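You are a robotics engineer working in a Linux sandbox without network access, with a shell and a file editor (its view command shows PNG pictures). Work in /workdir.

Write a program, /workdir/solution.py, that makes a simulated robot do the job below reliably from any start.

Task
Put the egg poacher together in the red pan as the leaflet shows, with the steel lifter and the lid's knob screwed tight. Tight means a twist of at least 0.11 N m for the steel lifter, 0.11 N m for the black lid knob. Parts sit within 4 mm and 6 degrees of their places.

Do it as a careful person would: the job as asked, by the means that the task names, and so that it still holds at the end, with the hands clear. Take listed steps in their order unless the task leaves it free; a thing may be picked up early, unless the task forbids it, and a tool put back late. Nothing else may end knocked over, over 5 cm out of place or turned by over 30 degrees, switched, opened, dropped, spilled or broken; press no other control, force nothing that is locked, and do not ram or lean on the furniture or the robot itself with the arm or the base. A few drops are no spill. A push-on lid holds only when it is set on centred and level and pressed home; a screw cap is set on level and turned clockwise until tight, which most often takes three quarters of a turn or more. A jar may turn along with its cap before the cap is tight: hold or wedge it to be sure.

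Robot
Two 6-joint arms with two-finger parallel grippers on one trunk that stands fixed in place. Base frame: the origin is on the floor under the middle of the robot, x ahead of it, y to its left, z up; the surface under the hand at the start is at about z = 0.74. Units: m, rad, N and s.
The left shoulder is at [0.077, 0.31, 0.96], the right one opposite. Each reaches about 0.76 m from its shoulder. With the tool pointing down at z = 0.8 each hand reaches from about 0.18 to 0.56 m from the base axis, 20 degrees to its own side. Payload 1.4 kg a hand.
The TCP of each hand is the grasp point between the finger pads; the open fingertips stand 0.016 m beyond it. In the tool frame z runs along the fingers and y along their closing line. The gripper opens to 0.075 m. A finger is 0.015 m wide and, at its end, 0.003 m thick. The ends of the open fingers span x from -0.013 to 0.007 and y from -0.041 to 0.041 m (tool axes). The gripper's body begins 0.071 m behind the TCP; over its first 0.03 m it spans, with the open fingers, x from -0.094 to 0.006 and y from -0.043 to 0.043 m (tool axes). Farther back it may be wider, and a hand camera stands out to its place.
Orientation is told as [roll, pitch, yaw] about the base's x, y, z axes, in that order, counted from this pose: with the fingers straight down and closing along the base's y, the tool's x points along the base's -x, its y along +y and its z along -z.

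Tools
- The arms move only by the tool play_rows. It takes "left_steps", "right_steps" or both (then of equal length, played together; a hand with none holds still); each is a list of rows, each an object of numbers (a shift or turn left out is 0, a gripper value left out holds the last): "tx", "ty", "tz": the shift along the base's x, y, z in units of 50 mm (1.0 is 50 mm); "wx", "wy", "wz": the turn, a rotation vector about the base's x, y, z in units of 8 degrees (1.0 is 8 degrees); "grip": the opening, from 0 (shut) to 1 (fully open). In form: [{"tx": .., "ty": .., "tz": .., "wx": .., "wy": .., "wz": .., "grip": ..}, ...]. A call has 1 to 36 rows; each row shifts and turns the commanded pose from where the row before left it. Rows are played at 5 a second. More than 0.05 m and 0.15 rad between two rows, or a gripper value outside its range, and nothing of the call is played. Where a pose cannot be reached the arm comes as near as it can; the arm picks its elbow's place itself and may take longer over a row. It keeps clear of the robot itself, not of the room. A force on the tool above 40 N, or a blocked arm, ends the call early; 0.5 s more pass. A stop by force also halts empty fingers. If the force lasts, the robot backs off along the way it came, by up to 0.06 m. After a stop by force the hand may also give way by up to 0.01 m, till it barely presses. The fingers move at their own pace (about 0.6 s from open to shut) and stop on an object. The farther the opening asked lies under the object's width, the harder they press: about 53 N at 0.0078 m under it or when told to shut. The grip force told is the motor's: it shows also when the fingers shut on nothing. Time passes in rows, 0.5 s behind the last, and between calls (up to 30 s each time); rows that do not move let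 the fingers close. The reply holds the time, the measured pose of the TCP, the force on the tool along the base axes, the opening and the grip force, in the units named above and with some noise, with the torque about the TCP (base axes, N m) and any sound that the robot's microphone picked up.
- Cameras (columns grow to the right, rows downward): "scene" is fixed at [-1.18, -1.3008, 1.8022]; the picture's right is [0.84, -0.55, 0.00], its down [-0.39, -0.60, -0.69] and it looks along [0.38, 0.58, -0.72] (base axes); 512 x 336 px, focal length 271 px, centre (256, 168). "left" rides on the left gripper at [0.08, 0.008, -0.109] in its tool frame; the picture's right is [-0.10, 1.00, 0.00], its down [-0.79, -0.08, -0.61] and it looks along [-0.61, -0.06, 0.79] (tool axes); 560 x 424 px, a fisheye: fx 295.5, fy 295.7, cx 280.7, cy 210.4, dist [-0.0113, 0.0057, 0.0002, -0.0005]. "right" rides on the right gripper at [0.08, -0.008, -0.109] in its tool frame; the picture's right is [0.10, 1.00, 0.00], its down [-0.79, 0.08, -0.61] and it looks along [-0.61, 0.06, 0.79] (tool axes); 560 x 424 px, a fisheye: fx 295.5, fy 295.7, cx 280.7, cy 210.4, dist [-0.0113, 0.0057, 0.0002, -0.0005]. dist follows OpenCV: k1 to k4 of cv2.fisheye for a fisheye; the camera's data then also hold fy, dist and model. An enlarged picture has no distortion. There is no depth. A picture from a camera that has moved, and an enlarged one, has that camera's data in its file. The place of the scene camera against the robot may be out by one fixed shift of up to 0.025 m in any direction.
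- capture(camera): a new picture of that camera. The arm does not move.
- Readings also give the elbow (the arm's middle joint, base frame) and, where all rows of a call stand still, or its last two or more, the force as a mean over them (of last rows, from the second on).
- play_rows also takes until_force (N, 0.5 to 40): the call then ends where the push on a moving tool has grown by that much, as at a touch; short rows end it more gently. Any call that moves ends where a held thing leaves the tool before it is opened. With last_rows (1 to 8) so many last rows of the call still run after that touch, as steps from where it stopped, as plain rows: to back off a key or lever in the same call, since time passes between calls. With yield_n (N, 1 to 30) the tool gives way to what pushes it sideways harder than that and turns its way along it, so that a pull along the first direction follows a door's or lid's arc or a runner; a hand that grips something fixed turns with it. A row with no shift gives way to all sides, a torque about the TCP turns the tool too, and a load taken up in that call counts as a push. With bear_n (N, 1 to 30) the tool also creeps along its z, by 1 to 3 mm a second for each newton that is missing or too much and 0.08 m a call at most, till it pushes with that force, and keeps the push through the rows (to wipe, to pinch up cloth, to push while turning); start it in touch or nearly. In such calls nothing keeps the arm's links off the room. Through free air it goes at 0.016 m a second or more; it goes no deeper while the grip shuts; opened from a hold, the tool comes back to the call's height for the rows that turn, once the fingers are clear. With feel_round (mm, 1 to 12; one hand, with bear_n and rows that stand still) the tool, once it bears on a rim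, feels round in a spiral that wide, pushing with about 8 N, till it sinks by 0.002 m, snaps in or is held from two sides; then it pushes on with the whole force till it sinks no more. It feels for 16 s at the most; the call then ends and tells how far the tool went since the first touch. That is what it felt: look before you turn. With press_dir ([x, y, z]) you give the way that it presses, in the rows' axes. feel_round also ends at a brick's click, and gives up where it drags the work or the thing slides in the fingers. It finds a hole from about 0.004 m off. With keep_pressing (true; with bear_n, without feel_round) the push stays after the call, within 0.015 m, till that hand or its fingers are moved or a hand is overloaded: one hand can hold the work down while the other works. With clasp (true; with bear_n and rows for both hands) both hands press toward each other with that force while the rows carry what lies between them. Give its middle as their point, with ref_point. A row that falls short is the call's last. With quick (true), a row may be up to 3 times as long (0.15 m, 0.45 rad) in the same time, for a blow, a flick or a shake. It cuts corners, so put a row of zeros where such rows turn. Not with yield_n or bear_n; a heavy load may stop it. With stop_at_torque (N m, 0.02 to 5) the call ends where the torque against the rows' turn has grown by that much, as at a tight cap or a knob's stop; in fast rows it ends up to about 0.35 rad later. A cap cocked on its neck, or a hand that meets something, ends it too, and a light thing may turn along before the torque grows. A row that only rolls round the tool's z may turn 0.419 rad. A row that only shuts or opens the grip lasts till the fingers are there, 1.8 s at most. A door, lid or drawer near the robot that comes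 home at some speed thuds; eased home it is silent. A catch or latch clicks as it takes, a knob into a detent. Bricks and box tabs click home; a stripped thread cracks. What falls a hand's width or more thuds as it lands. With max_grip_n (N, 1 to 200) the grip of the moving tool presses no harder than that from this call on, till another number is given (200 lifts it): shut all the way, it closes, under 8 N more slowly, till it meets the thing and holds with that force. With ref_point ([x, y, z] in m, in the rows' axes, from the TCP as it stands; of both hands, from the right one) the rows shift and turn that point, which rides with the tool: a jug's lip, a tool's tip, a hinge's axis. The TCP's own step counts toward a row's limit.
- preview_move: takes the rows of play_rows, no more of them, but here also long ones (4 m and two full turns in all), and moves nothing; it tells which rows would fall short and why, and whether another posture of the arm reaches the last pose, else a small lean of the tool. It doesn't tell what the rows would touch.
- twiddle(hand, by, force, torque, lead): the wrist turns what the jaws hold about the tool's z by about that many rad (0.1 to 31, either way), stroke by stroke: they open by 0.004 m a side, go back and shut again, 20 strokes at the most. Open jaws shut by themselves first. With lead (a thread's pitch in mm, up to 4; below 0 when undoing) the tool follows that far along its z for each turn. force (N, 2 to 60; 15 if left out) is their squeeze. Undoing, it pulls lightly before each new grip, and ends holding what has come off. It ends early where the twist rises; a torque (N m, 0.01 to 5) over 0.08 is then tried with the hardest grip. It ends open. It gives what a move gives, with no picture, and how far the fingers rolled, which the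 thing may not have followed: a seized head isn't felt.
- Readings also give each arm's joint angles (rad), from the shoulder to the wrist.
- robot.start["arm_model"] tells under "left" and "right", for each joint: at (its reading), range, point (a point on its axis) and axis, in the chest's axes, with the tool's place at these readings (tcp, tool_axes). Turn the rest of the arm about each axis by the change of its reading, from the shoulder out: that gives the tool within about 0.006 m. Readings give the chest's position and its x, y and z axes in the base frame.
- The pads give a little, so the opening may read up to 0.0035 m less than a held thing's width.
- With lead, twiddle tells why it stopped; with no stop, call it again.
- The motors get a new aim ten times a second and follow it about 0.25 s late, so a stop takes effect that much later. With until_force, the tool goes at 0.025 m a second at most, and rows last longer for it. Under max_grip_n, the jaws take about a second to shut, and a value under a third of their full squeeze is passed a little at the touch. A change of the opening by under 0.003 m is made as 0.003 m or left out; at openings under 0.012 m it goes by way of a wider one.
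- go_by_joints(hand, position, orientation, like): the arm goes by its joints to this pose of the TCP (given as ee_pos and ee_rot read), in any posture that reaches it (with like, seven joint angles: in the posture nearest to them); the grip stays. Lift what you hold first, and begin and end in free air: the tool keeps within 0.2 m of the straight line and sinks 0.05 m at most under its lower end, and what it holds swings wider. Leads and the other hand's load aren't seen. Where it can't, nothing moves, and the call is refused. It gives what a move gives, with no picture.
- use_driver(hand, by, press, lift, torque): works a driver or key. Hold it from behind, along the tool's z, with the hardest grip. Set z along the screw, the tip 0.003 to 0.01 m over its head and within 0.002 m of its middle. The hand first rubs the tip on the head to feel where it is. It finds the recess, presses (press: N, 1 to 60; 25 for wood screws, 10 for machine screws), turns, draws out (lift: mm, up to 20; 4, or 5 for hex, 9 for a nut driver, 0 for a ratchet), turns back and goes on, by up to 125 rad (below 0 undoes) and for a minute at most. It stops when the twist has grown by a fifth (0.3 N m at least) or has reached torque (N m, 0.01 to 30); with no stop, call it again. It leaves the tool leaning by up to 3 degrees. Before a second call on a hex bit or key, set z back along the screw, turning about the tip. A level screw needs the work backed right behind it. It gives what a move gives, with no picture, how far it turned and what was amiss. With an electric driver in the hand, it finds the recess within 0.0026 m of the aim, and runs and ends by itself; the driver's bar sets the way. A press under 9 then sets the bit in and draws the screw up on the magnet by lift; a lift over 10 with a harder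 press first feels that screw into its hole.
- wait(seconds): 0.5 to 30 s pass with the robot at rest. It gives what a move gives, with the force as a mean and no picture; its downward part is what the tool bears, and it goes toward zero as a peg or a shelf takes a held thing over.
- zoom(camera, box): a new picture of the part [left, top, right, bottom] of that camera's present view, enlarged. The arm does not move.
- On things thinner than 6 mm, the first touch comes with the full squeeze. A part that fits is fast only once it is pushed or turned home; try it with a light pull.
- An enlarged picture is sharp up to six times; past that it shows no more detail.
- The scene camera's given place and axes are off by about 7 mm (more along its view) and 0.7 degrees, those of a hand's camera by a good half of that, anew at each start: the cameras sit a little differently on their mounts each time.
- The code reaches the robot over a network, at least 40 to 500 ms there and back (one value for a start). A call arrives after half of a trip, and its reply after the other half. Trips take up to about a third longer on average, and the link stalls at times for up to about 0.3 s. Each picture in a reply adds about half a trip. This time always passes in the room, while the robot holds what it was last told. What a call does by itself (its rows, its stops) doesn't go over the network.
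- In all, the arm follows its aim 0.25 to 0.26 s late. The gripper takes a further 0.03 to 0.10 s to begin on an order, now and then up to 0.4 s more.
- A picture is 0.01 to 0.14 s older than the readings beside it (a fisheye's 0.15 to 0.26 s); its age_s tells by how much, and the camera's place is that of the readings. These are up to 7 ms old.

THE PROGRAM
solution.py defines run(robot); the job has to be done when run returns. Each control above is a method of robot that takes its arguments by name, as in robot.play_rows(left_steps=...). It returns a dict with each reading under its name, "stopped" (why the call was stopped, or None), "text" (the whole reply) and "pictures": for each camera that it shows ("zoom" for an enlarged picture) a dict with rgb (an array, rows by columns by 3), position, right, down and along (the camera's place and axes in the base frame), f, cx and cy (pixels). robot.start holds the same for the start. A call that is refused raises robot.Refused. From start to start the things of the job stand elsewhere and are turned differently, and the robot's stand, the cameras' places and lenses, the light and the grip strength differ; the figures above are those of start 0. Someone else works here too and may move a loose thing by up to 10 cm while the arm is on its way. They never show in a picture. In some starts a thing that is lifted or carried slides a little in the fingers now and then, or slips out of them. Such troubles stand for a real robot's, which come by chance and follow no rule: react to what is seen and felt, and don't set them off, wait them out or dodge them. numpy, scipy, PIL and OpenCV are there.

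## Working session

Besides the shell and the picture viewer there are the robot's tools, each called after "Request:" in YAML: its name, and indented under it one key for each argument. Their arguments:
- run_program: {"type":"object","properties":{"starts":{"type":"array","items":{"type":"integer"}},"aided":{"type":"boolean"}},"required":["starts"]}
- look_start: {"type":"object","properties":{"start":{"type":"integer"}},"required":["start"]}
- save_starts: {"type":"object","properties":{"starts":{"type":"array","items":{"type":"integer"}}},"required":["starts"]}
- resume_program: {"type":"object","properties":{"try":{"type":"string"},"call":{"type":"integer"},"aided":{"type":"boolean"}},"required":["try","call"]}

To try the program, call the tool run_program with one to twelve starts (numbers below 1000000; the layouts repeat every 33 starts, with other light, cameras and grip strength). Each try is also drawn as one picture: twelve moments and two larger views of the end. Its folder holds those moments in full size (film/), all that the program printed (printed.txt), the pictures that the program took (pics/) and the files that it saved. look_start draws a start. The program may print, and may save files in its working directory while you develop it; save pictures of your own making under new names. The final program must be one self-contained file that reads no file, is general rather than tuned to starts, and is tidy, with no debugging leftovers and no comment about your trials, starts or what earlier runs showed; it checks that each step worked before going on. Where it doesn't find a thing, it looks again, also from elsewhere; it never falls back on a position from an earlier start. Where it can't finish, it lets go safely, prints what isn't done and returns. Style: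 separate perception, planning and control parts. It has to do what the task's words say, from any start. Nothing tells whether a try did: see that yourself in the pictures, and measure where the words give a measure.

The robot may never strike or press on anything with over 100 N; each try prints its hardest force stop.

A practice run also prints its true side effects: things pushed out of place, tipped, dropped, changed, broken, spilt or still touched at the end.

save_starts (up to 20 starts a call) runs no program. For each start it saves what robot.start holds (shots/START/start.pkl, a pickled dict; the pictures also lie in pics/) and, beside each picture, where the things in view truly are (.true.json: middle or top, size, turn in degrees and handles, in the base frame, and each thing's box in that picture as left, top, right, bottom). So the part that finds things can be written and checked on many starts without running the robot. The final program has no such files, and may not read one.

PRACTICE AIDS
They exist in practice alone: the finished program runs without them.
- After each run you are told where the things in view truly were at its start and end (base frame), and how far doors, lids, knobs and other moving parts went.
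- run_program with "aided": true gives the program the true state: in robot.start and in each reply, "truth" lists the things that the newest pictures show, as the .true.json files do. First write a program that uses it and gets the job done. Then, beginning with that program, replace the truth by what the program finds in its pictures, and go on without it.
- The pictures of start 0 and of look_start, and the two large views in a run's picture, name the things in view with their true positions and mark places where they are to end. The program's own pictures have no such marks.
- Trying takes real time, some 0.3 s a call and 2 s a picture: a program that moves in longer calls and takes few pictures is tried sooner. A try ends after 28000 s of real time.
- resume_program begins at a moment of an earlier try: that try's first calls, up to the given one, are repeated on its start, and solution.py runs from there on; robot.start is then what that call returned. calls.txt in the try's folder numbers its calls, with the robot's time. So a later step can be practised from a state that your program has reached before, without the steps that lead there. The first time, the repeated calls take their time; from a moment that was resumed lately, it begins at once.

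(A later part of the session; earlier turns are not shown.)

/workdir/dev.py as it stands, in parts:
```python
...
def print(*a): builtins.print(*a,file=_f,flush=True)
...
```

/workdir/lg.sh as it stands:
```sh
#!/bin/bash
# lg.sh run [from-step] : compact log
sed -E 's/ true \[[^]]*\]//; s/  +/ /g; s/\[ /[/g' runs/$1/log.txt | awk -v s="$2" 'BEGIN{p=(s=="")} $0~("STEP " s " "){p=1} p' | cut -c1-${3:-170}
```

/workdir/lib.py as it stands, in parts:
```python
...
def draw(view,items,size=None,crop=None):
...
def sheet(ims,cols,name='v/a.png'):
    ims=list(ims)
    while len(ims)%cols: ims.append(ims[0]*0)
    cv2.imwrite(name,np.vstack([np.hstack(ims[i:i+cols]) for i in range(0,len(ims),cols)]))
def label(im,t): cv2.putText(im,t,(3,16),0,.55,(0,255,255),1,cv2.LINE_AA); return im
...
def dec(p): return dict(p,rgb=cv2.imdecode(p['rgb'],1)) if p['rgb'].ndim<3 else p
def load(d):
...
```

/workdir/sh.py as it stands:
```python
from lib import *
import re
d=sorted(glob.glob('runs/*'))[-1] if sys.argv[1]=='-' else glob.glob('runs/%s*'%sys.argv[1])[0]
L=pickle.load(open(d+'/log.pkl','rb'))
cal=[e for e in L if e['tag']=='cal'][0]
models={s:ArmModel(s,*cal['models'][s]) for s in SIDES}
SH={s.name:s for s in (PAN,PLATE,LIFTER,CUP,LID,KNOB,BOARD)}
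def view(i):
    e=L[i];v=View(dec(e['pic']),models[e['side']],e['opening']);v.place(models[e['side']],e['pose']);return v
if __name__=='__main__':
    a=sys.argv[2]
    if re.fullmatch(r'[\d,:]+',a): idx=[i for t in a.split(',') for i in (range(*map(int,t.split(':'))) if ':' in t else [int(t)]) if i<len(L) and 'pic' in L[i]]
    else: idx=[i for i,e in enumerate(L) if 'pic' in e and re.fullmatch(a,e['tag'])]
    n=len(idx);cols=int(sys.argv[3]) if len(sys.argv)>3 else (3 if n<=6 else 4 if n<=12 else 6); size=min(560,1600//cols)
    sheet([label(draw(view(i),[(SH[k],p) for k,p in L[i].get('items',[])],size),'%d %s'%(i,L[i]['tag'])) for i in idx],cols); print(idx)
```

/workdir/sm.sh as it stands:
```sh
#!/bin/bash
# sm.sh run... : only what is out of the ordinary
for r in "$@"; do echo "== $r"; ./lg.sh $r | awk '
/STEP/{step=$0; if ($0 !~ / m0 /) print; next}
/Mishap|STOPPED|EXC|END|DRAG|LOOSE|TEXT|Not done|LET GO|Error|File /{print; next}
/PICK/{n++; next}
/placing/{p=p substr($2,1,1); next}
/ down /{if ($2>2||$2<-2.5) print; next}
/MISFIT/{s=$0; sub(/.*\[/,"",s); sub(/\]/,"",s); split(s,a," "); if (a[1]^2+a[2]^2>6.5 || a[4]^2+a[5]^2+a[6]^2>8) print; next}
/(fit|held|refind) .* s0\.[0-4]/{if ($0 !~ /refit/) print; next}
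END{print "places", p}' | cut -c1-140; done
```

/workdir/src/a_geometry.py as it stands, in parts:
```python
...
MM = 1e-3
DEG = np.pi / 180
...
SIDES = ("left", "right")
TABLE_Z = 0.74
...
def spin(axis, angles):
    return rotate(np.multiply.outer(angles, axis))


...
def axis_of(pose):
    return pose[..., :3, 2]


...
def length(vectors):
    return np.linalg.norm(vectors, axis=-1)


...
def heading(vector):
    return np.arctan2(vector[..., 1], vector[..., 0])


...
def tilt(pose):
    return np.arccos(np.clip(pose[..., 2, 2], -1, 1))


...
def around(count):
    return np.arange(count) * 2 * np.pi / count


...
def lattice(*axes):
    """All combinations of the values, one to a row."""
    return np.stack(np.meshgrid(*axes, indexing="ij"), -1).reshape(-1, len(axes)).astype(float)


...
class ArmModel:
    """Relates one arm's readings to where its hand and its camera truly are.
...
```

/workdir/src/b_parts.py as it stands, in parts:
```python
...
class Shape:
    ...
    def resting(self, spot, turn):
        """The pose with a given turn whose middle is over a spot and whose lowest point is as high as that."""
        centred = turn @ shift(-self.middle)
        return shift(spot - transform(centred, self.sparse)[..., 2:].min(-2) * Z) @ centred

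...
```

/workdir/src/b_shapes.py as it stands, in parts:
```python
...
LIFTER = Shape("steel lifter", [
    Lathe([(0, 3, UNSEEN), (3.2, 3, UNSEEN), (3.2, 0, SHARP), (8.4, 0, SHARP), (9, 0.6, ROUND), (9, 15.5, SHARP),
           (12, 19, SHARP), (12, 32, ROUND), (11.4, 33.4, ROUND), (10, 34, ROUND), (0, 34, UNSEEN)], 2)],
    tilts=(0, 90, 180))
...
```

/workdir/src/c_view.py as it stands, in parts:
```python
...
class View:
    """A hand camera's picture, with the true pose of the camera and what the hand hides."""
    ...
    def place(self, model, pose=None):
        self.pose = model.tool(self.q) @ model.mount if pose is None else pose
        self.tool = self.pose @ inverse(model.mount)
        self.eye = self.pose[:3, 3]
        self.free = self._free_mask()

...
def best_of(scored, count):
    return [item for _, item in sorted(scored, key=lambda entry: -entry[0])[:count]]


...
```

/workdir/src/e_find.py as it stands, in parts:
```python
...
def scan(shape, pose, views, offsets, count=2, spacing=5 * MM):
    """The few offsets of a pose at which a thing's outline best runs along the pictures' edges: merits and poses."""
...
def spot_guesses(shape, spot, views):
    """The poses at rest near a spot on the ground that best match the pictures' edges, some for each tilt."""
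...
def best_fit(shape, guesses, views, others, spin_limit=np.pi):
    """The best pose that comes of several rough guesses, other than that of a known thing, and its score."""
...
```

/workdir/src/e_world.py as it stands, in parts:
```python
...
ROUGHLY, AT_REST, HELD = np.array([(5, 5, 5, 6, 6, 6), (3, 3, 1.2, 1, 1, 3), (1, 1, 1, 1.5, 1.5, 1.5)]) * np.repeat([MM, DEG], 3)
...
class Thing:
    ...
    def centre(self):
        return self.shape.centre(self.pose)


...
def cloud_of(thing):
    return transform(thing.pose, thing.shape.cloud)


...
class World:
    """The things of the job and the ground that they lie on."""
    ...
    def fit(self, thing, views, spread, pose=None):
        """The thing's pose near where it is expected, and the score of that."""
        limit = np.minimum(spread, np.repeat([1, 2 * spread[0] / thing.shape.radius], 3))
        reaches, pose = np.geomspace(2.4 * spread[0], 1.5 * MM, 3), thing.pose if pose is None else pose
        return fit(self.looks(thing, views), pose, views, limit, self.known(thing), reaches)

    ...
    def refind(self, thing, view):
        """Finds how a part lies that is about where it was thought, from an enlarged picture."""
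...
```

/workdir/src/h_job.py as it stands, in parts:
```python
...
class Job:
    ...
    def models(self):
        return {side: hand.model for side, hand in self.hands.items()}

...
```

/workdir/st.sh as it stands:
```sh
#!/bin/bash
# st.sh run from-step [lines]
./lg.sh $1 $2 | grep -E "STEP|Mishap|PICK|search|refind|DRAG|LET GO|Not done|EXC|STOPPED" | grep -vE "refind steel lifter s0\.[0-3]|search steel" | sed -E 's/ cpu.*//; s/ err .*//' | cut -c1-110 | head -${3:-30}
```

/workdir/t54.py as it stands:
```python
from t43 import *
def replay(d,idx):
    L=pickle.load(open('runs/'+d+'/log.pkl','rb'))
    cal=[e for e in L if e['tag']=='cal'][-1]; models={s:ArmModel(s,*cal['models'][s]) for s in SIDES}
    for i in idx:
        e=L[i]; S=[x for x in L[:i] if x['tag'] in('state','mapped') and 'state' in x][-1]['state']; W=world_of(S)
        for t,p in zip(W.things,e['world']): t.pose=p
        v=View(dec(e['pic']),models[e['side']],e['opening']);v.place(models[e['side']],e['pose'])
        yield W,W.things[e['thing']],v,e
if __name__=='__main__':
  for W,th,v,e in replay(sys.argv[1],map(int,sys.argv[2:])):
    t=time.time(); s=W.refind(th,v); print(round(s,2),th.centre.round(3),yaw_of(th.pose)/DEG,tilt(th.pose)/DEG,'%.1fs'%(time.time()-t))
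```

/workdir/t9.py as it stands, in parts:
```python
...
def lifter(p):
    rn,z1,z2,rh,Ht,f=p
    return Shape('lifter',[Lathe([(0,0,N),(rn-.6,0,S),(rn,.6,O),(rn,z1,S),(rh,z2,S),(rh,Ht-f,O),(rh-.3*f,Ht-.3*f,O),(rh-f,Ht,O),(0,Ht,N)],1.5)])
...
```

```bash
cd /workdir; ./sm.sh 039_start50 039_start51 039_start52 039_start53 039_start54 039_start56 039_start57 | cut -c1-130
```

```text
== 039_start50
 #42 held steel lifter s0.69 LOOSE 0.47 moved [-3.4 2.9 -10.9 -17.2 1.3 7.7] y6.2 t74.6 y2 t91 err [8.7 9.8 -4. ]
Mishap: TEST DROP cup [8. 54. 0.].
[422 689s] STEP 6 put a cup in m1 cpu 94 mem 407
 MISFIT cup [1.4 0.3 0.5 0.7 -0.5 -4.4]
Mishap: there is no way to take the cup.
[531 882s] STEP 7 put a cup in m2 cpu 143 mem 442
 #165 held cup s0.78 LOOSE 0.48 moved [-1.8 -4.1 3.6 -4.7 3.1 3. ] y52.2 t5.6 y52 t6 err [10.2 5.5 2. ]
 down 16.2 [2.8 1.8 16.7 1.3 -1.2 -0.2] F [-4. 0.6 7.6]
 #241 held cup s0.72 LOOSE 0.22 moved [-3.6 -5.4 6.2 -7.6 6.3 2.3] y51.6 t9.3 y51 t10 err [9.4 4.8 1.7]
 #256 fit cup s0.26 moved [1.7 1.5 1.2 0.8 -0.8 -0.5] y50.2 t1.1 y44 t0 err [10.1 7.7 2.8]
Mishap: the cup isn't where it was expected.
[1297 1829s] STEP 8 put a cup in m3 cpu 236 mem 445
 MISFIT cup [2.5 1.6 17. 3.5 -3.8 0.2]
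 DRAGGED [1.4 0.5 -0.1 0.3 -0.1 0.4] F [-0.2 0.7 -0.2]
 #328 fit cup s0.00 moved [0. 0. 0. 0. 0. 0.] y124.9 t0.8 y26 t2 err [20. -87.9 -43.7]
Mishap: the cup isn't where it was expected.
[1492 2168s] STEP 11 put a cup in m1 cpu 307 mem 445
 #344 refind cup s0.00 [0.567, 0.155, 0.808] y30 t86 y45 t0 err [-7.6 18.4 29.9]
Mishap: the cup isn't to be seen.
[1520 2249s] STEP 12 put a cup in m2 cpu 370 mem 445
 LET GO
 MISFIT cup [0.8 0.2 -0.2 -0.2 -0. -5.7]
 #378 held cup s0.82 LOOSE 0.72 moved [0.4 -2.1 -1.6 -0. -0.1 3.4] y49.4 t0.4 y49 t1 err [10.9 6.9 2. ]
[1666 2505s] STOPPED stopped in row 15 (left hand): the held thing left the tool; the commanded pose is now the measured one
Mishap: stopped in row 15 (left hand): the held thing left the tool; the commanded pose is now the measured one.
[1666 2505s] STEP 14 put a cup in m1 cpu 435 mem 481
[1787 2695s] STOPPED stopped in row 6 (left hand): the held thing left the tool; the commanded pose is now the measured one
Mishap: stopped in row 6 (left hand): the held thing left the tool; the commanded pose is now the measured one.
[1787 2695s] STEP 15 put a cup in m2 cpu 463 mem 487
[2253 3360s] END cpu 508 mem 487
places ggssgggggssggggggssggggggggggggssggggggssggggsggggsssggssssgggssgggggg
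== 039_start51
Mishap: TEST DROP cup [-6. -14. 0.].
[427 686s] STEP 6 put a cup in m1 cpu 94 mem 413
Mishap: TEST DROP cup [-5. -34. 0.].
[594 960s] STEP 9 put a cup in m1 cpu 147 mem 438
 MISFIT cup [0.4 -0.4 0.3 0.1 0.1 4.2]
[1102 1695s] END cpu 199 mem 443
places ggssggggggggggggssgggggg
== 039_start52
 #22 refind steel lifter s0.34 [0.535, 0.321, 0.751] y-178 t87 y-76 t91 err [-10. 2.7 -11.2]
 #23 refind steel lifter s0.29 [0.267, 0.317, 0.752] y3 t26 y-76 t91 err [-277.6 -0.7 -9.7]
 #24 refind steel lifter s0.28 [0.468, 0.015, 0.749] y-16 t91 y-76 t91 err [-76.7 -302.6 -12.6]
 #25 refind steel lifter s0.29 [0.58, -0.287, 0.746] y-16 t94 y-76 t91 err [35.5 -604.9 -16.5]
 #26 refind steel lifter s0.36 [0.303, 0.281, 0.749] y54 t92 y-76 t91 err [-242.3 -36.9 -13.5]
 #27 refind steel lifter s0.29 [0.298, -0.275, 0.751] y88 t75 y-76 t91 err [-247.3 -593.3 -11.1]
 #28 refind steel lifter s0.38 [0.513, -0.013, 0.749] y-161 t89 y-76 t91 err [-31.8 -331.1 -13. ]
 #29 refind steel lifter s0.30 [0.436, 0.28, 0.761] y21 t94 y-76 t91 err [-108.7 -37.9 -0.8]
 #30 refind steel lifter s0.21 [0.771, -0.045, 0.757] y171 t88 y-76 t91 err [226.5 -363.1 -5.1]
Mishap: the steel lifter isn't to be seen.
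[65 157s] STEP 2 put the cup plate into the pan m1 cpu 73 mem 485
 down -3.0 [-0.4 0.4 -2.6 -0. -0.1 0. ] F [-0.3 -0.2 1.7]
 #93 held steel lifter s0.43 moved [0.5 0.3 -0.5 0.3 -0.9 -0. ] y-66.0 t1.7 y118 t1 err [-7.5 6.1 0.8]
Mishap: the steel lifter isn't where it was expected.
[326 510s] STEP 4 set the steel lifter on its stud m1 cpu 106 mem 485
 #131 fit pan s0.79 LOOSE 0.66 moved [-2.5 -3.2 -0.1 0. 0.1 -1. ] y-0.1 t0.1 y-90 t0 err [-7.4 3.3 0.8]
Mishap: TEST DROP cup [-19. -20. 0.].
[600 1030s] STEP 8 put a cup in m1 cpu 183 mem 485
 #189 held cup s0.78 LOOSE 0.56 moved [-4.5 -1.6 -3.7 -4.9 5.7 3.8] y-130.9 t7.2 y-133 t7 err [-5.8 4. 0.3]
Mishap: TEST DROP cup [-32. -48. 0.].
[780 1310s] STEP 11 put a cup in m1 cpu 253 mem 485
 #233 held cup s0.70 LOOSE 0.46 moved [-0.6 0. -3.1 -3.7 -2.7 1.2] y-17.3 t107.8 y-18 t108 err [-6.2 2.8 -1.9]
 #237 refind cup s0.00 [0.304, 0.502, 0.779] y-106 t68 y-72 t0 err [25. -20. 5.5]
Mishap: the cup isn't where it was seen.
[872 1487s] STEP 12 put a cup in m2 cpu 305 mem 485
[1251 2086s] END cpu 369 mem 485
places ggggssssgggggggggssgggggggg
== 039_start53
 down -2.9 [-0.4 -0.2 -2.1 -0.1 -0.1 -0.1] F [1.6 -0.6 1.4]
 #80 fit cup s0.02 moved [-0.7 4.1 0.2 0. 0. 0. ] y-161.6 t0.2 y-177 t0 err [9.2 -53. -0.6]
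Mishap: the cup isn't where it was expected.
[434 742s] STEP 6 put a cup in m1 cpu 96 mem 418
Mishap: TEST DROP cup [-15. 22. 0.].
[510 894s] STEP 7 put a cup in m2 cpu 129 mem 423
Mishap: TEST DROP cup [-15. -7. 0.].
[743 1257s] STEP 10 put a cup in m1 cpu 179 mem 438
[1126 1884s] END cpu 235 mem 462
places ggggssgggssgggggssgggggg
== 039_start54
 TEXT ['right hand out of reach, approached as far as the arm can: row 9 (row 9: the arm would meet the other arm; short by 0.006 
 TEXT ['right hand out of reach, approached as far as the arm can: row 2 (row 2: the arm would meet the other arm; short by 0.007 
 #41 fit steel lifter s0.72 LOOSE 0.48 moved [-1.4 -0.7 0.4 -0.1 0.1 -0. ] y52.1 t90.8 y-45 t91 err [-12.5 5.6 1. ]
Mishap: TEST DROP cup [-57. 19. 0.].
[486 799s] STEP 6 put a cup in m1 cpu 96 mem 411
Mishap: TEST DROP cup [-14. -23. 0.].
[683 1114s] STEP 9 put a cup in m1 cpu 149 mem 434
 #177 held cup s0.38 moved [-0.4 0.1 -1.3 -1.2 0.7 0.1] y19.2 t42.8 y20 t39 err [-7.7 10. -0.1]
Mishap: the cup isn't where it was expected.
[760 1275s] STEP 10 put a cup in m2 cpu 206 mem 452
 LET GO
[1254 1992s] END cpu 243 mem 452
places ggssgggssgggggsggssgggggg
== 039_start56
 #35 fit pan s0.80 LOOSE 0.66 moved [0. 1.1 -0.2 0.3 0.5 0. ] y-0.1 t0.6 y-90 t0 err [-5. 0.9 1.5]
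Mishap: TEST DROP cup [-23. 37. 0.].
[412 694s] STEP 6 put a cup in m1 cpu 92 mem 417
Mishap: TEST DROP cup [10. -67. 0.].
[579 963s] STEP 9 put a cup in m1 cpu 151 mem 428
 MISFIT cup [0.2 1.2 -0.5 -0.1 0.2 92.8]
 MISFIT cup [-0.1 0.7 -0. -0.2 0.2 2.9]
[953 1538s] END cpu 202 mem 450
places ggssgggggggggggggggg
== 039_start57
 #22 refind steel lifter s0.28 [0.483, -0.122, 0.75] y-131 t71 y118 t91 err [-61.9 -340.5 -12.4]
 down -2.6 [-0. -0.5 -1.9 0.2 0.3 0.2] F [-1. 0.7 0. ]
 #75 fit pan s0.83 LOOSE 0.66 moved [-0.3 2.1 -1.6 -0.1 -0. 1.4] y-1.4 t0.1 y-91 t0 err [-1.7 -2.9 0.8]
Mishap: TEST DROP cup [-20. 31. 0.].
[507 875s] STEP 6 put a cup in m1 cpu 93 mem 434
 #118 held cup s0.45 moved [0.3 -1.2 -0.1 0.2 -0.1 0.2] y9.6 t36.6 y10 t38 err [0.1 -10.1 2. ]
 #127 held cup s0.76 LOOSE 0.40 moved [3.3 -5. -3. -5.3 -5.3 2.4] y-44.3 t8.0 y-44 t8 err [-1.6 -9.8 1.3]
Mishap: TEST DROP cup [-51. 16. 0.].
[781 1308s] STEP 9 put a cup in m1 cpu 172 mem 440
[1257 2060s] END cpu 232 mem 449
places ggggssgggssggggggggssgggggg
```

```bash
cd /workdir; ./st.sh 039_start50 6 40 | cut -c1-170; ./st.sh 039_start50 7 150 | cut -c1-170
```

```text
[422 689s] STEP 6 put a cup in m1
 search cup s0.87 [0.527, 0.234, 0.764] y125 t2 4
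 #101 refind cup s0.79 [0.53, 0.232, 0.764] y125 t0 y124 t0
[470 799s] PICK cup [0.375, -0.036, 0.768] y13 t26 cost 19.1
 #104 refind cup s0.78 [0.375, -0.04, 0.77] y12 t25 y13 t25
[528 875s] PICK cup [0.604, 0.16, 0.78] y45 t1 cost 122.7
 #116 refind cup s0.79 [0.603, 0.163, 0.78] y46 t1 y45 t0
Mishap: there is no way to take the cup.
[531 882s] STEP 7 put a cup in m2
 search cup s0.73 [0.528, 0.235, 0.762] y130 t2 4
 #141 refind cup s0.82 [0.529, 0.234, 0.764] y124 t0 y124 t0
[579 992s] PICK cup [0.363, 0.4, 0.767] y-3 t21 cost 27.9
 #144 refind cup s0.85 [0.364, 0.4, 0.769] y-0 t22 y-1 t22
[616 1053s] PICK cup [0.454, 0.344, 0.773] y-4 t0 cost 13.0
 #151 refind cup s0.80 [0.452, 0.345, 0.774] y-4 t2 y-4 t0
[764 1222s] PICK cup [0.454, 0.344, 0.773] y-4 t0 cost 13.0
 #173 refind cup s0.80 [0.452, 0.345, 0.775] y-4 t2 y-5 t0
[1014 1503s] PICK cup [0.454, 0.344, 0.773] y-4 t0 cost 13.0
 #210 refind cup s0.82 [0.45, 0.343, 0.775] y-5 t1 y-5 t0
[1158 1667s] PICK cup [0.502, 0.334, 0.773] y-23 t0 cost 13.2
 #232 refind cup s0.80 [0.5, 0.336, 0.775] y-23 t2 y-23 t0
[1235 1761s] PICK cup [0.502, 0.334, 0.773] y-23 t0 cost 13.2
 #247 refind cup s0.81 [0.499, 0.333, 0.774] y-22 t2 y-22 t0
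Mishap: the cup isn't where it was expected.
[1297 1829s] STEP 8 put a cup in m3
 search cup s0.85 [0.599, 0.161, 0.798] y52 t4 4
 #281 refind cup s0.75 [0.604, 0.161, 0.795] y51 t5 y50 t5
[1348 1946s] PICK cup [0.604, 0.162, 0.795] y51 t5 cost 18.3
 #286 refind cup s0.81 [0.602, 0.162, 0.797] y51 t7 y50 t5
[1413 2022s] STEP 9 put a cup in m0
 DRAGGED [1.4 0.5 -0.1 0.3 -0.1 0.4] F [-0.2 0.7 -0.2]
[1474 2125s] STEP 10 put a cup in m0
[1474 2125s] PICK cup [0.53, 0.236, 0.761] y127 t1 cost 30.8
 #324 refind cup s0.62 [0.53, 0.233, 0.764] y93 t0 y124 t0
Mishap: the cup isn't where it was expected.
[1492 2168s] STEP 11 put a cup in m1
 search cup s0.81 [0.555, -0.044, 0.771] y98 t1 3
 search cup s0.40 [0.567, 0.155, 0.808] y30 t86 1
 #343 refind cup s0.84 [0.552, -0.043, 0.774] y94 t0 y93 t0
 #344 refind cup s0.00 [0.567, 0.155, 0.808] y30 t86 y45 t0
[531 882s] STEP 7 put a cup in m2
 search cup s0.73 [0.528, 0.235, 0.762] y130 t2 4
 #141 refind cup s0.82 [0.529, 0.234, 0.764] y124 t0 y124 t0
[579 992s] PICK cup [0.363, 0.4, 0.767] y-3 t21 cost 27.9
 #144 refind cup s0.85 [0.364, 0.4, 0.769] y-0 t22 y-1 t22
[616 1053s] PICK cup [0.454, 0.344, 0.773] y-4 t0 cost 13.0
 #151 refind cup s0.80 [0.452, 0.345, 0.774] y-4 t2 y-4 t0
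[764 1222s] PICK cup [0.454, 0.344, 0.773] y-4 t0 cost 13.0
 #173 refind cup s0.80 [0.452, 0.345, 0.775] y-4 t2 y-5 t0
[1014 1503s] PICK cup [0.454, 0.344, 0.773] y-4 t0 cost 13.0
 #210 refind cup s0.82 [0.45, 0.343, 0.775] y-5 t1 y-5 t0
[1158 1667s] PICK cup [0.502, 0.334, 0.773] y-23 t0 cost 13.2
 #232 refind cup s0.80 [0.5, 0.336, 0.775] y-23 t2 y-23 t0
[1235 1761s] PICK cup [0.502, 0.334, 0.773] y-23 t0 cost 13.2
 #247 refind cup s0.81 [0.499, 0.333, 0.774] y-22 t2 y-22 t0
Mishap: the cup isn't where it was expected.
[1297 1829s] STEP 8 put a cup in m3
 search cup s0.85 [0.599, 0.161, 0.798] y52 t4 4
 #281 refind cup s0.75 [0.604, 0.161, 0.795] y51 t5 y50 t5
[1348 1946s] PICK cup [0.604, 0.162, 0.795] y51 t5 cost 18.3
 #286 refind cup s0.81 [0.602, 0.162, 0.797] y51 t7 y50 t5
[1413 2022s] STEP 9 put a cup in m0
 DRAGGED [1.4 0.5 -0.1 0.3 -0.1 0.4] F [-0.2 0.7 -0.2]
[1474 2125s] STEP 10 put a cup in m0
[1474 2125s] PICK cup [0.53, 0.236, 0.761] y127 t1 cost 30.8
 #324 refind cup s0.62 [0.53, 0.233, 0.764] y93 t0 y124 t0
Mishap: the cup isn't where it was expected.
[1492 2168s] STEP 11 put a cup in m1
 search cup s0.81 [0.555, -0.044, 0.771] y98 t1 3
 search cup s0.40 [0.567, 0.155, 0.808] y30 t86 1
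 #343 refind cup s0.84 [0.552, -0.043, 0.774] y94 t0 y93 t0
 #344 refind cup s0.00 [0.567, 0.155, 0.808] y30 t86 y45 t0
Mishap: the cup isn't to be seen.
[1520 2249s] STEP 12 put a cup in m2
 LET GO
 search cup s0.78 [0.585, 0.141, 0.777] y49 t2 2
 search cup s0.84 [0.419, 0.494, 0.772] y76 t1 3
 #369 refind cup s0.79 [0.42, 0.494, 0.773] y76 t1 y75 t0
 #371 refind cup s0.75 [0.586, 0.142, 0.779] y47 t0 y45 t0
[1578 2398s] PICK cup [0.587, 0.142, 0.779] y47 t0 cost 23.3
 #376 refind cup s0.79 [0.584, 0.142, 0.78] y46 t1 y45 t0
[1641 2469s] STEP 13 put a cup in m0
[1641 2469s] PICK cup [0.42, 0.494, 0.773] y76 t1 cost 19.9
 #389 refind cup s0.85 [0.419, 0.494, 0.774] y76 t1 y75 t0
[1666 2505s] STOPPED stopped in row 15 (left hand): the held thing left the tool; the commanded pose is now th
Mishap: stopped in row 15 (left hand): the held thing left the tool; the commanded pose is now the measured on
[1666 2505s] STEP 14 put a cup in m1
 search cup s0.87 [0.437, 0.426, 0.772] y-5 t1 3
 #416 refind cup s0.82 [0.438, 0.425, 0.773] y-5 t0 y-5 t0
[1714 2601s] PICK cup [0.438, 0.425, 0.773] y-5 t0 cost 19.7
 #419 refind cup s0.84 [0.438, 0.425, 0.774] y-5 t1 y-5 t0
[1763 2662s] PICK cup [0.504, 0.342, 0.773] y-113 t0 cost 4.6
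 #426 refind cup s0.81 [0.501, 0.344, 0.774] y-110 t0 y-111 t0
[1787 2695s] STOPPED stopped in row 6 (left hand): the held thing left the tool; the commanded pose is now the
Mishap: stopped in row 6 (left hand): the held thing left the tool; the commanded pose is now the measured one
[1787 2695s] STEP 15 put a cup in m2
 search cup s0.91 [0.494, 0.308, 0.772] y-128 t1 0
[1833 2770s] PICK cup [0.494, 0.308, 0.772] y-128 t1 cost 26.5
 #454 refind cup s0.85 [0.494, 0.308, 0.774] y-127 t0 y-127 t0
[1875 2827s] STEP 16 put a cup in m0
[1875 2827s] PICK cup [0.552, -0.046, 0.775] y95 t1 cost 29.5
 #467 refind cup s0.71 [0.553, -0.049, 0.775] y93 t0 y93 t0
 #470 refind cup s0.78 [0.553, -0.045, 0.776] y94 t3 y93 t0
[1939 2914s] PICK cup [0.41, 0.214, 0.763] y77 t0 cost 5.0
 #477 refind cup s0.81 [0.417, 0.213, 0.763] y77 t0 y77 t0
[1995 2983s] STEP 17 check the cups m0
[2027 3019s] STEP 18 put the lid on m0
[2027 3019s] PICK glass lid [0.474, -0.238, 0.772] y-0 t0 cost 2.9
 #501 refind glass lid s0.78 [0.473, -0.236, 0.772] y-0 t1 y98 t0
[2084 3092s] STEP 19 set the knob on its stud m0
[2084 3092s] PICK lid knob [0.463, -0.026, 0.765] y-0 t1 cost 1.3
 #514 refind lid knob s0.79 [0.462, -0.027, 0.768] y-0 t0 y174 t0
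[2143 3162s] STEP 20 screw the knob tight m0
```

```bash
cd /workdir; python3 sh.py 039_start52 22,93,92,91,41,42 3; grep -n -B3 -A3 "out of reach" runs/039_start54/printed.txt | cut -c1-400 | head -30
```

```text
[22, 93, 92, 91, 41, 42]
```

View /workdir/v/a.png

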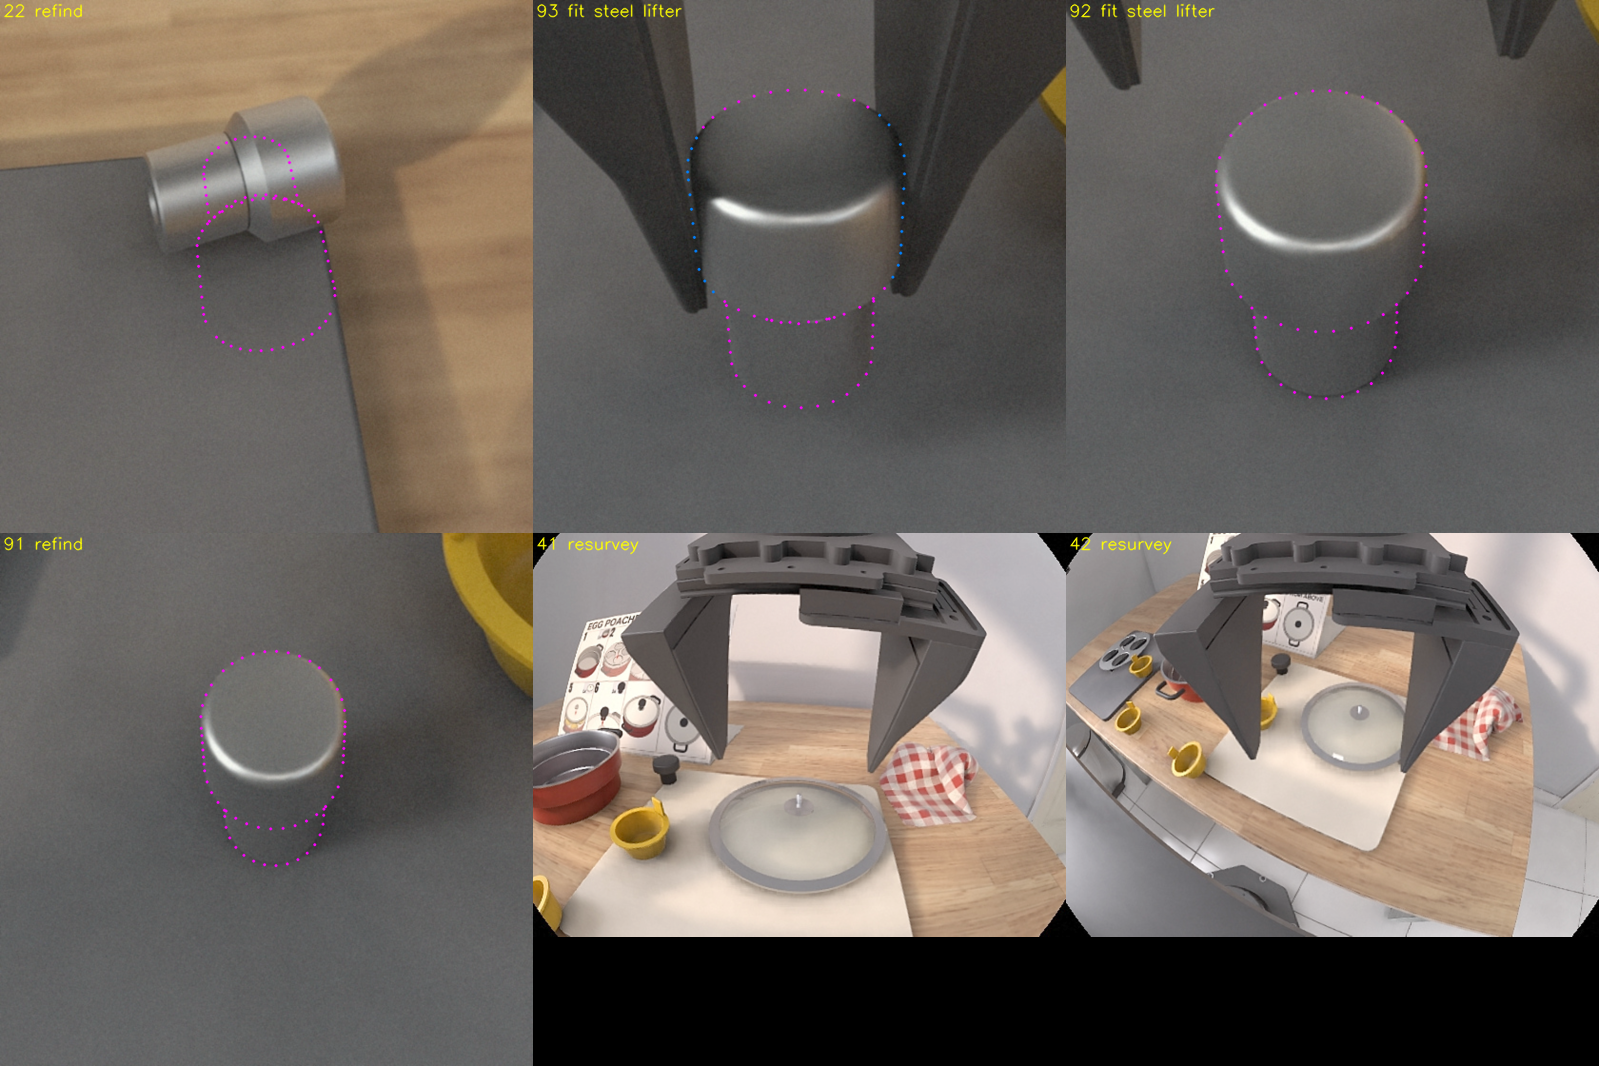

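```bash
cd /workdir; export OMP_NUM_THREADS=1 OPENBLAS_NUM_THREADS=1; cat > t69.py <<'EOF'
from t54 import *
L=pickle.load(open('runs/039_start52/log.pkl','rb')); e=L[22]
cal=[x for x in L if x['tag']=='cal'][0]; models={s:ArmModel(s,*cal['models'][s]) for s in SIDES}
v=View(dec(e['pic']),models[e['side']],e['opening']);v.place(models[e['side']],e['pose'])
W=World()
for t,p in zip(W.things,e['world']): t.pose=p
th=W.lifter; print(th.centre, v.eye, v.f, v.rgb.shape)
spot=np.r_[th.centre[:2], cloud_of(th)[:,2].min()-5*MM]; print(spot)
G=spot_guesses(LIFTER,spot,[v])
for g in G:
    p,s=fit(LIFTER,g,[v],np.repeat([5*MM,12*DEG],3),(),(8*MM,4*MM))
    print((LIFTER.centre(g)*1000).round(),round(heading(axis_of(g))/DEG),round(tilt(g)/DEG),'->',(LIFTER.centre(p)*1000).round(),round(heading(axis_of(p))/DEG),round(tilt(p)/DEG),round(s,2))
for dz in (0,10):
  for a in range(-120,-40,15):
    g=LIFTER.resting(spot+dz*MM*Z,spin(Z,a*DEG)@spin(Y,90*DEG)); steps=np.arange(-30,31,2)
    (m,p),_=scan(LIFTER,g,[v],lattice(steps,steps,[5])*MM); print(dz,a,round(m,2),(LIFTER.centre(p)*1000).round(),best_fit(LIFTER,[p],[v],())[1])
EOF
python3 t69.py; grep -n "out of reach" -B6 runs/039_start54/calls.txt | cut -c1-250 | head -40; ./lg.sh 039_start54 | grep -B5 -A3 "out of reach" | cut -c1-250
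```

```text
[0.53 0.32 0.75] [0.42 0.33 0.91] 1009.2 (560, 560, 3)
[0.53 0.32 0.73]
[515. 323. 756.] 0 0 -> [512. 321. 755.] 157 14 0.22
[555. 305. 751.] 108 90 -> [555. 305. 749.] 107 88 0.3
[531. 325. 751.] 72 90 -> [531. 320. 753.] 90 94 0.17
[515. 311. 751.] -90 90 -> [517. 310. 756.] -88 81 0.28
[521. 311. 751.] -90 90 -> [523. 310. 752.] -89 83 0.27
[541. 333. 751.] 180 90 -> [538. 330. 749.] -170 89 0.35
[543. 341. 751.] 108 90 -> [542. 341. 754.] 107 89 0.25
[535. 331. 751.] -144 90 -> [536. 326. 749.] -149 77 0.2
[537. 329. 751.] -162 90 -> [536. 329. 751.] -171 85 0.33
[523. 325. 751.] 72 90 -> [521. 325. 749.] 91 98 0.33
[523. 319. 751.] 162 90 -> [525. 318. 750.] 171 79 0.23
[531. 331. 751.] 180 90 -> [529. 330. 752.] -172 97 0.28
[547. 333. 756.] 0 180 -> [548. 331. 755.] -102 170 0.25
0 -120 0.1 [543. 303. 751.] 0.17923309
0 -105 0.12 [539. 305. 751.] 0.20959848
0 -90 0.19 [515. 311. 751.] 0.26055765
0 -75 0.18 [527. 293. 751.] 0.214139
0 -60 0.12 [555. 327. 751.] 0.21637003
0 -45 0.12 [525. 311. 751.] 0.12948635
10 -120 0.13 [525. 323. 761.] 0.1444282
10 -105 0.13 [517. 309. 761.] 0.14790258
10 -90 0.21 [511. 313. 761.] 0.24236986
10 -75 0.25 [541. 323. 761.] 0.5968137
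10 -60 0.14 [549. 327. 761.] 0.32625034
10 -45 0.08 [519. 311. 761.] 0.12620127
[0 0s] STEP 0 find the parts m0 cpu 1 mem 114
 TEXT ['right hand out of reach, approached as far as the arm can: row 9 (row 9: the arm would meet the other arm; short by 0.006 m and 0.052 rad)']
 TEXT ['right hand out of reach, approached as far as the arm can: row 2 (row 2: the arm would meet the other arm; short by 0.007 m and 0.07 rad)']
 search pan s1.01 [0.561, -0.026, 0.775] y-1 t0 0 cpu 16
 search leaflet s1.09 [0.809, 0.002, 0.874] y9 t1 0 cpu 18
 search board s0.97 [0.516, 0.306, 0.745] y0 t0 0 cpu 21
```

```bash
cd /workdir; export OMP_NUM_THREADS=1 OPENBLAS_NUM_THREADS=1; cat > t70.py <<'EOF'
from lib import *
D=[]
for d in sorted(glob.glob('runs/03[25689]_*')):
    L=pickle.load(open(d+'/log.pkl','rb')); cal=[e for e in L if e['tag']=='cal']
    if not cal: continue
    cal=cal[-1]; models={s:ArmModel(s,*cal['models'][s]) for s in SIDES}; n=0
    for i,e in enumerate(L):
        if e['tag']=='refind' and e['thing']==11 and e.get('truth') and 'steel lifter' in e['truth'] and n<2:
            p=e['items'][0][1]; t=e['truth']['steel lifter'][0]
            if length(LIFTER.centre(p)-t['centre'])<0.02 and t['centre'][2]<0.775 and abs(tilt(p)/DEG-t['tilt'])<15:
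                v=View(dec(e['pic']),models[e['side']],e['opening']);v.place(models[e['side']],e['pose'])
                if fit(LIFTER,p,[v],AT_REST,(),(2*MM,))[1]>0.45: D.append((d,i,e,cal['models'][e['side']])); n+=1
pickle.dump(D,open('lifterzooms.pkl','wb')); print(len(D))
EOF
python3 t70.py; cat > t71.py <<'EOF'
from lib import *
import lib
def variant(levels,yaws,keep,step=2,reach=20):
    def sg(shape,spot,views):
        steps,guesses=np.arange(-reach,reach+1,step),[]
        if len(levels)>1: spot=np.r_[spot[:2],TABLE_Z]
        offsets=lattice(steps,steps,levels)*MM
        for lean in shape.tilts:
            poses=shape.resting(spot,spin(Z,around(1+int(yaws*np.sin(lean))))@spin(Y,lean))
            found=[entry for pose in poses for entry in scan(shape,pose,views,offsets)]
            guesses+=best_of(found,min(keep,1+len(found)//7*2))
        return guesses
    return sg
VAR={'now':variant((5,),19.5,99),'3lev':variant((0,5,10),19.5,99),'2lev30':variant((0,10),29.5,11),'2lev30k':variant((0,10),29.5,99)}
D=pickle.load(open('lifterzooms.pkl','rb'))
for name in sys.argv[1:]:
    lib.spot_guesses=VAR[name]; rng=np.random.default_rng(0); R=[]; t0=time.time()
    for d,i,e,m in D:
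        model=ArmModel(e['side'],*m); v=View(dec(e['pic']),model,e['opening']);v.place(model,e['pose'])
        W=World()
        for t,p in zip(W.things,e['world']): t.pose=p
        true=e['items'][0][1]
        for k in range(2):
            c=LIFTER.centre(true); z=TABLE_Z+10*MM*k; ray=c-v.eye; spot=c+ray*((z+0.012-c[2])/ray[2])+np.r_[rng.uniform(-10,10,2),0]*MM; spot[2]=z
            W.lifter.pose=LIFTER.resting(spot,spin(Z,rng.uniform(0,7))@spin(Y,90*DEG))
            s=W.refind(W.lifter,v); R.append(s>0.45 and length(W.lifter.centre-c)<6*MM and axis_of(W.lifter.pose)@axis_of(true)>0.97)
    print(name,sum(R),len(R),'%.1fs'%((time.time()-t0)/len(R)),[(D[k//2][0][5:],D[k//2][1]) for k in range(len(R)) if not R[k]],flush=True)
EOF
python3 t71.py now 3lev > o1.txt & python3 t71.py 2lev30 2lev30k; wait; cat o1.txt
```

```text
78
2lev30 150 156 0.8s [('032_start16', 104), ('035_start44', 47), ('035_start44', 47), ('036_start26', 23), ('036_start26', 23), ('036_start46', 40)]
2lev30k 150 156 1.0s [('032_start16', 104), ('035_start44', 47), ('035_start44', 47), ('036_start26', 23), ('036_start26', 23), ('036_start46', 40)]
now 146 156 0.7s [('032_start16', 104), ('032_start18', 43), ('035_start23', 40), ('035_start29', 40), ('035_start44', 47), ('035_start44', 47), ('036_start26', 23), ('036_start26', 40), ('036_start46', 40), ('036_start47', 40)]
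3lev 149 156 0.8s [('032_start16', 104), ('035_start44', 47), ('035_start44', 47), ('036_start26', 23), ('036_start26', 40), ('036_start26', 40), ('036_start46', 40)]
```

```bash
cd /workdir; export OMP_NUM_THREADS=1 OPENBLAS_NUM_THREADS=1; cat > t72.py <<'EOF'
from lib import *
D=pickle.load(open('lifterzooms.pkl','rb')); ims=[]; S=[]
for d,i,e,m in D:
    model=ArmModel(e['side'],*m); v=View(dec(e['pic']),model,e['opening']);v.place(model,e['pose']); p=e['items'][0][1]
    s=fit(LIFTER,p,[v],AT_REST,(),(2*MM,))[1]; S.append(s)
    if (d[5:],i) in [('032_start16', 104), ('035_start44', 47),('036_start26', 23),('036_start46', 40),('036_start26', 40)]:
        ims+=[label(draw(v,[],320),'%s %d %.2f'%(d[5:],i,s)),draw(v,[(LIFTER,p)],320)]
sheet(ims,4); print(np.sort(S).round(2))
EOF
python3 t72.py
```

```text
[0.51 0.52 0.55 0.57 0.57 0.58 0.59 0.6  0.61 0.62 0.62 0.62 0.63 0.63 0.63 0.63 0.64 0.64 0.64 0.65 0.65 0.65 0.65 0.65 0.65 0.66 0.66 0.67 0.67 0.69 0.69 0.69 0.69
 0.69 0.69 0.69 0.69 0.7  0.7  0.7  0.7  0.7  0.7  0.7  0.7  0.7  0.7  0.71 0.71 0.71 0.71 0.71 0.71 0.71 0.71 0.72 0.72 0.72 0.72 0.72 0.73 0.73 0.73 0.73 0.73 0.74
 0.74 0.74 0.74 0.74 0.74 0.74 0.75 0.75 0.75 0.76 0.78 0.79]
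```

View /workdir/v/a.png

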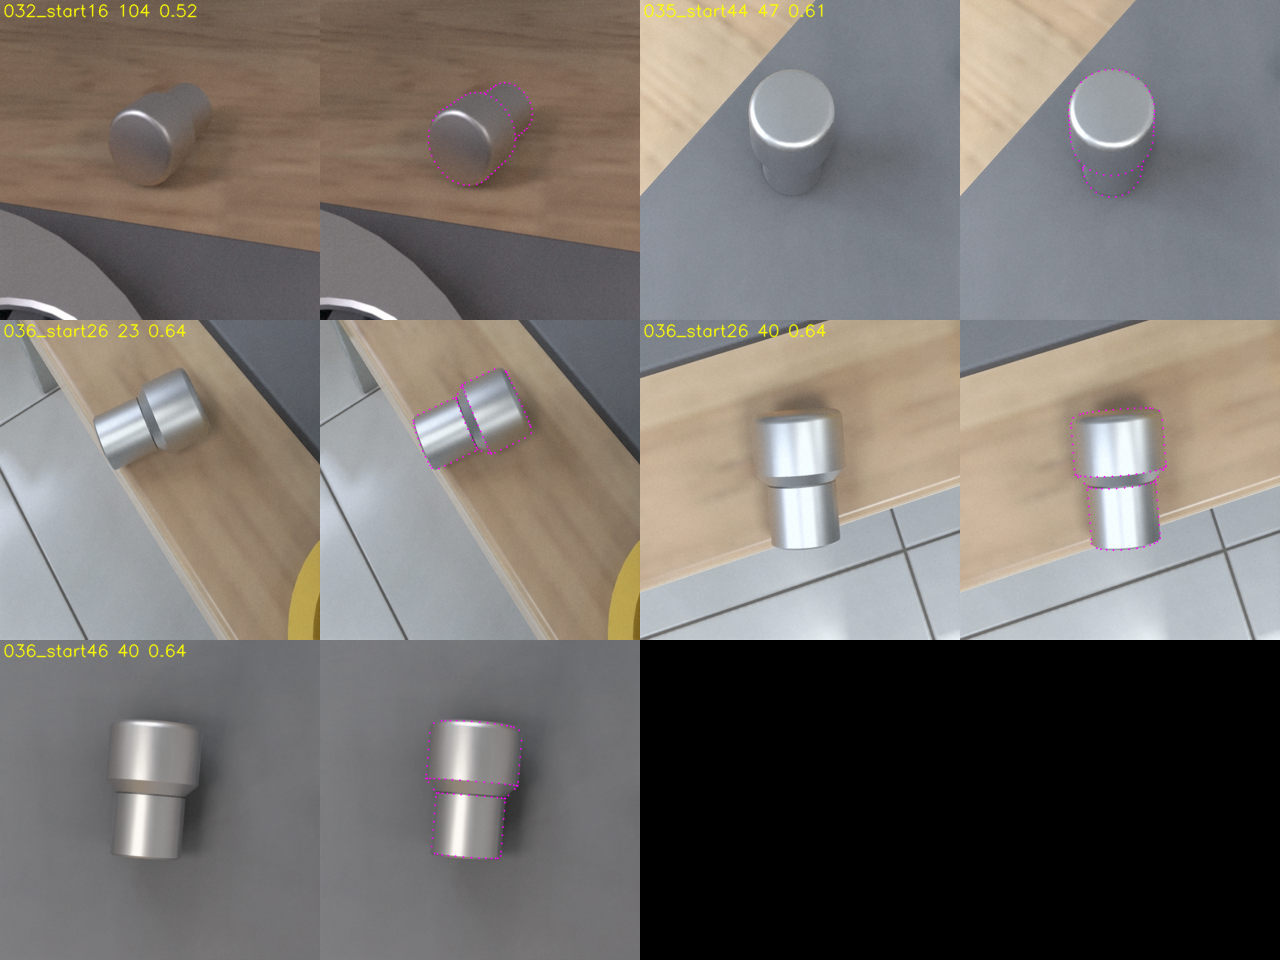

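```bash
cd /workdir; ./lg.sh 039_start50 | awk '/STEP 6 /{p=1} p{print; n++} n>75{exit}' | cut -c1-175
```

```text
[422 689s] STEP 6 put a cup in m1 cpu 94 mem 407
 search cup s0.87 [0.527, 0.234, 0.764] y125 t2 4 cpu 130
 refit pan 5 0.7
 refit glass lid 5 0.73
 refit cup 5 0.67
 refit cup 5 0.72
 refit cup 5 0.71
 refit lid knob 5 0.71
 look_at cup left [0.519, 0.252, 0.843] q [-0.12 0.84 1.18 1.06 0.2 0.91]
 #100 fit cup s0.79 moved [0. -0. -0. -0. 0. 0.3] y124.6 t0.5 y124 t0 err [12.1 2.4 0.6]
 #101 refind cup s0.79 [0.53, 0.232, 0.764] y125 t0 y124 t0 err [12.1 2.4 0.6]
[470 799s] PICK cup [0.375, -0.036, 0.768] y13 t26 cost 19.1
 watch pan 0.65
 watch glass lid 0.75
 watch cup 0.74
 watch lid knob 0.84
 #103 fit cup s0.78 moved [-0. 0. -0. 0. -0. -0.] y11.9 t25.4 y13 t25 err [11.4 -0.8 1. ]
 #104 refind cup s0.78 [0.375, -0.04, 0.77] y12 t25 y13 t25 err [11.4 -0.8 1. ]
 #105 fit cup s0.70 moved [-0.7 0.8 -0.8 -0.1 0. 0.9] y12.8 t25.3 y13 t25 err [10.7 -0.1 0.2]
 approached [0.1 0.4 -0.1 0. 0.1 0.1] F [-0.3 0. 0.1]
 #106 held cup s0.74 moved [0.8 -0.7 0.1 0.2 0.1 -0.8] y11.6 t25.1 y9 t25 err [12.1 -0.2 0.7]
 picked left grip0 pitch -25 w 0.0151 F [-0.9 -0.5 -0.5] q [-1.12 0.71 1.92 0.19 -0.75 1.94]
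 placing goal [0.602, 0.157, 0.757] tilt 0 q [-0.4 1.18 0.83 1.01 -0.35 1.94]
 placing goal [0.602, 0.157, 0.757] tilt 0 q [-0.4 1.18 0.83 1.01 -0.35 1.94]
 watch cup 0.7
 #108 held cup s0.72 moved [-0.8 -0.1 -0.4 -0.1 0.1 -2.4] y46.2 t0.3 y44 t1 err [11.3 4.7 1.6]
 #109 fit cup plate s0.76 moved [2.9 2.3 -0.1 -0.2 0.2 -0.1] y3.5 t0.3 y-87 t0 err [12.7 5. 2. ]
 approached [0.5 0.1 1. -0.2 0.1 -0. ] F [2.5 -1.6 0.1]
 #110 held cup s0.76 moved [0.1 -0.2 -0.2 -0.1 -0.3 -1.6] y46.8 t0.3 y45 t1 err [11.4 5.3 2.3]
 #111 fit cup plate s0.78 moved [-0.6 -0.2 0.2 -0.3 -0.3 0.7] y4.2 t0.5 y-87 t0 err [12. 4.8 2.1]
 approached [0.7 -0.3 1.9 0. -0.1 0.2] F [-0.8 0.3 0. ]
 down -0.1 [0.4 -0.2 0.1 0. -0.2 -0.1] F [0.5 0.9 0.3]
 #112 fit cup plate s0.76 moved [-0.1 -0.3 0.1 -0.1 -0.4 0.7] y4.8 t0.4 y-87 t0 err [11.9 4.5 2.2]
 #113 fit cup s0.80 moved [0.8 0.4 0.6 0.7 -0.5 -3.7] y45.5 t0.9 y45 t0 err [11.4 4.8 2.1]
 MISFIT cup [1.4 0.3 0.5 0.7 -0.5 -4.4]
[528 875s] PICK cup [0.604, 0.16, 0.78] y45 t1 cost 122.7
 #115 fit cup s0.79 moved [0. 0. -0. -0. 0. 0.] y46.1 t1.0 y45 t0 err [9.8 8. 2.1]
 #116 refind cup s0.79 [0.603, 0.163, 0.78] y46 t1 y45 t0 err [9.8 8. 2.1]
Mishap: there is no way to take the cup.
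[531 882s] STEP 7 put a cup in m2 cpu 143 mem 442
 refit pan 5 0.7
 refit glass lid 5 0.76
 refit cup 5 0.64
 refit cup 5 0.64
 refit cup 5 0.5
 refit cup 5 0.67
 refit lid knob 5 0.74
 search cup s0.73 [0.528, 0.235, 0.762] y130 t2 4 cpu 176
 look_at cup left [0.485, 0.25, 0.882] q [-0.11 0.66 1.33 1.02 0.08 0.14]
 #140 fit cup s0.83 moved [-0.1 0. 0.1 -0. 0. -0. ] y124.4 t0.2 y124 t0 err [11.5 3.5 0.7]
 #141 refind cup s0.82 [0.529, 0.234, 0.764] y124 t0 y124 t0 err [11.5 3.5 0.7]
[579 992s] PICK cup [0.363, 0.4, 0.767] y-3 t21 cost 27.9
 #143 fit cup s0.85 moved [-0. 0. -0. 0. 0. -0.] y-0.4 t21.9 y-1 t22 err [10. 5.7 1. ]
 #144 refind cup s0.85 [0.364, 0.4, 0.769] y-0 t22 y-1 t22 err [10. 5.7 1. ]
 #145 fit cup s0.87 moved [0.7 -0.7 -0.9 -0.2 -0.2 0. ] y-0.2 t22.2 y-1 t22 err [10.7 5.1 0.1]
 approached [0.3 -0.2 -0.2 0.1 0.2 0. ] F [-0.5 0. -0.3]
 #146 held cup s0.82 moved [0.2 0.2 0.2 -0.1 0.3 0. ] y-0.1 t21.6 y-1 t22 err [10.4 6.2 -0.1]
 picked left grip0 pitch 0 w 0.0154 F [-0.1 0.6 -0.3] q [0.33 0.23 2.21 0.38 0.16 0.3 ]
 placing stop [0.454, 0.344, 0.75] tilt 0 q [0.09 0.9 1.26 1.01 0.04 0.14]
 placing stop [0.454, 0.344, 0.75] tilt 0 q [0.09 0.9 1.26 1.01 0.04 0.14]
 watch cup 0.69
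 watch cup 0.72
 #148 held cup s0.83 moved [-0.1 -0. -0.5 0. -0.2 0. ] y-4.5 t0.9 y-4 t1 err [9.9 5.1 -0. ]
 approached [0.1 -0. 0.1 0.1 0.1 0. ] F [-0.7 -0.5 -1.1]
 down 0.0 [0.9 0.1 1.1 0.1 0. 0. ] F [-1. 0.4 0. ]
[616 1053s] PICK cup [0.454, 0.344, 0.773] y-4 t0 cost 13.0
 watch pan 0.7
 watch cup 0.65
 watch cup 0.71
 #150 fit cup s0.80 moved [0. -0. -0. 0. -0. 0.] y-4.1 t1.7 y-4 t0 err [8. 6. 1.4]
 #151 refind cup s0.80 [0.452, 0.345, 0.774] y-4 t2 y-4 t0 err [8. 6. 1.4]
 #152 fit cup s0.87 moved [2.5 0.2 -2.3 0.6 1.9 0.7] y-3.4 t0.5 y-4 t0 err [11.3 5.9 -0.9]
 approached [0.1 0.1 -0.2 0.3 -0.1 -0. ] F [0.3 0. -0.1]
 #153 held cup s0.80 moved [0. -0.7 -0.1 0.4 -0.1 1.1] y-2.6 t1.1 y-3 t1 err [11.2 5.7 -0.3]
 picked left grip0 pitch 45 w 0.0151 F [0.4 0.2 -1.4] q [0.16 0.32 2.28 -0.19 0.21 0.15]
 placing goal fall [0.6, 0.16, 0.758] tilt 0 q [-0.36 1.1 0.9 0.83 -0.66 -1.07]
```

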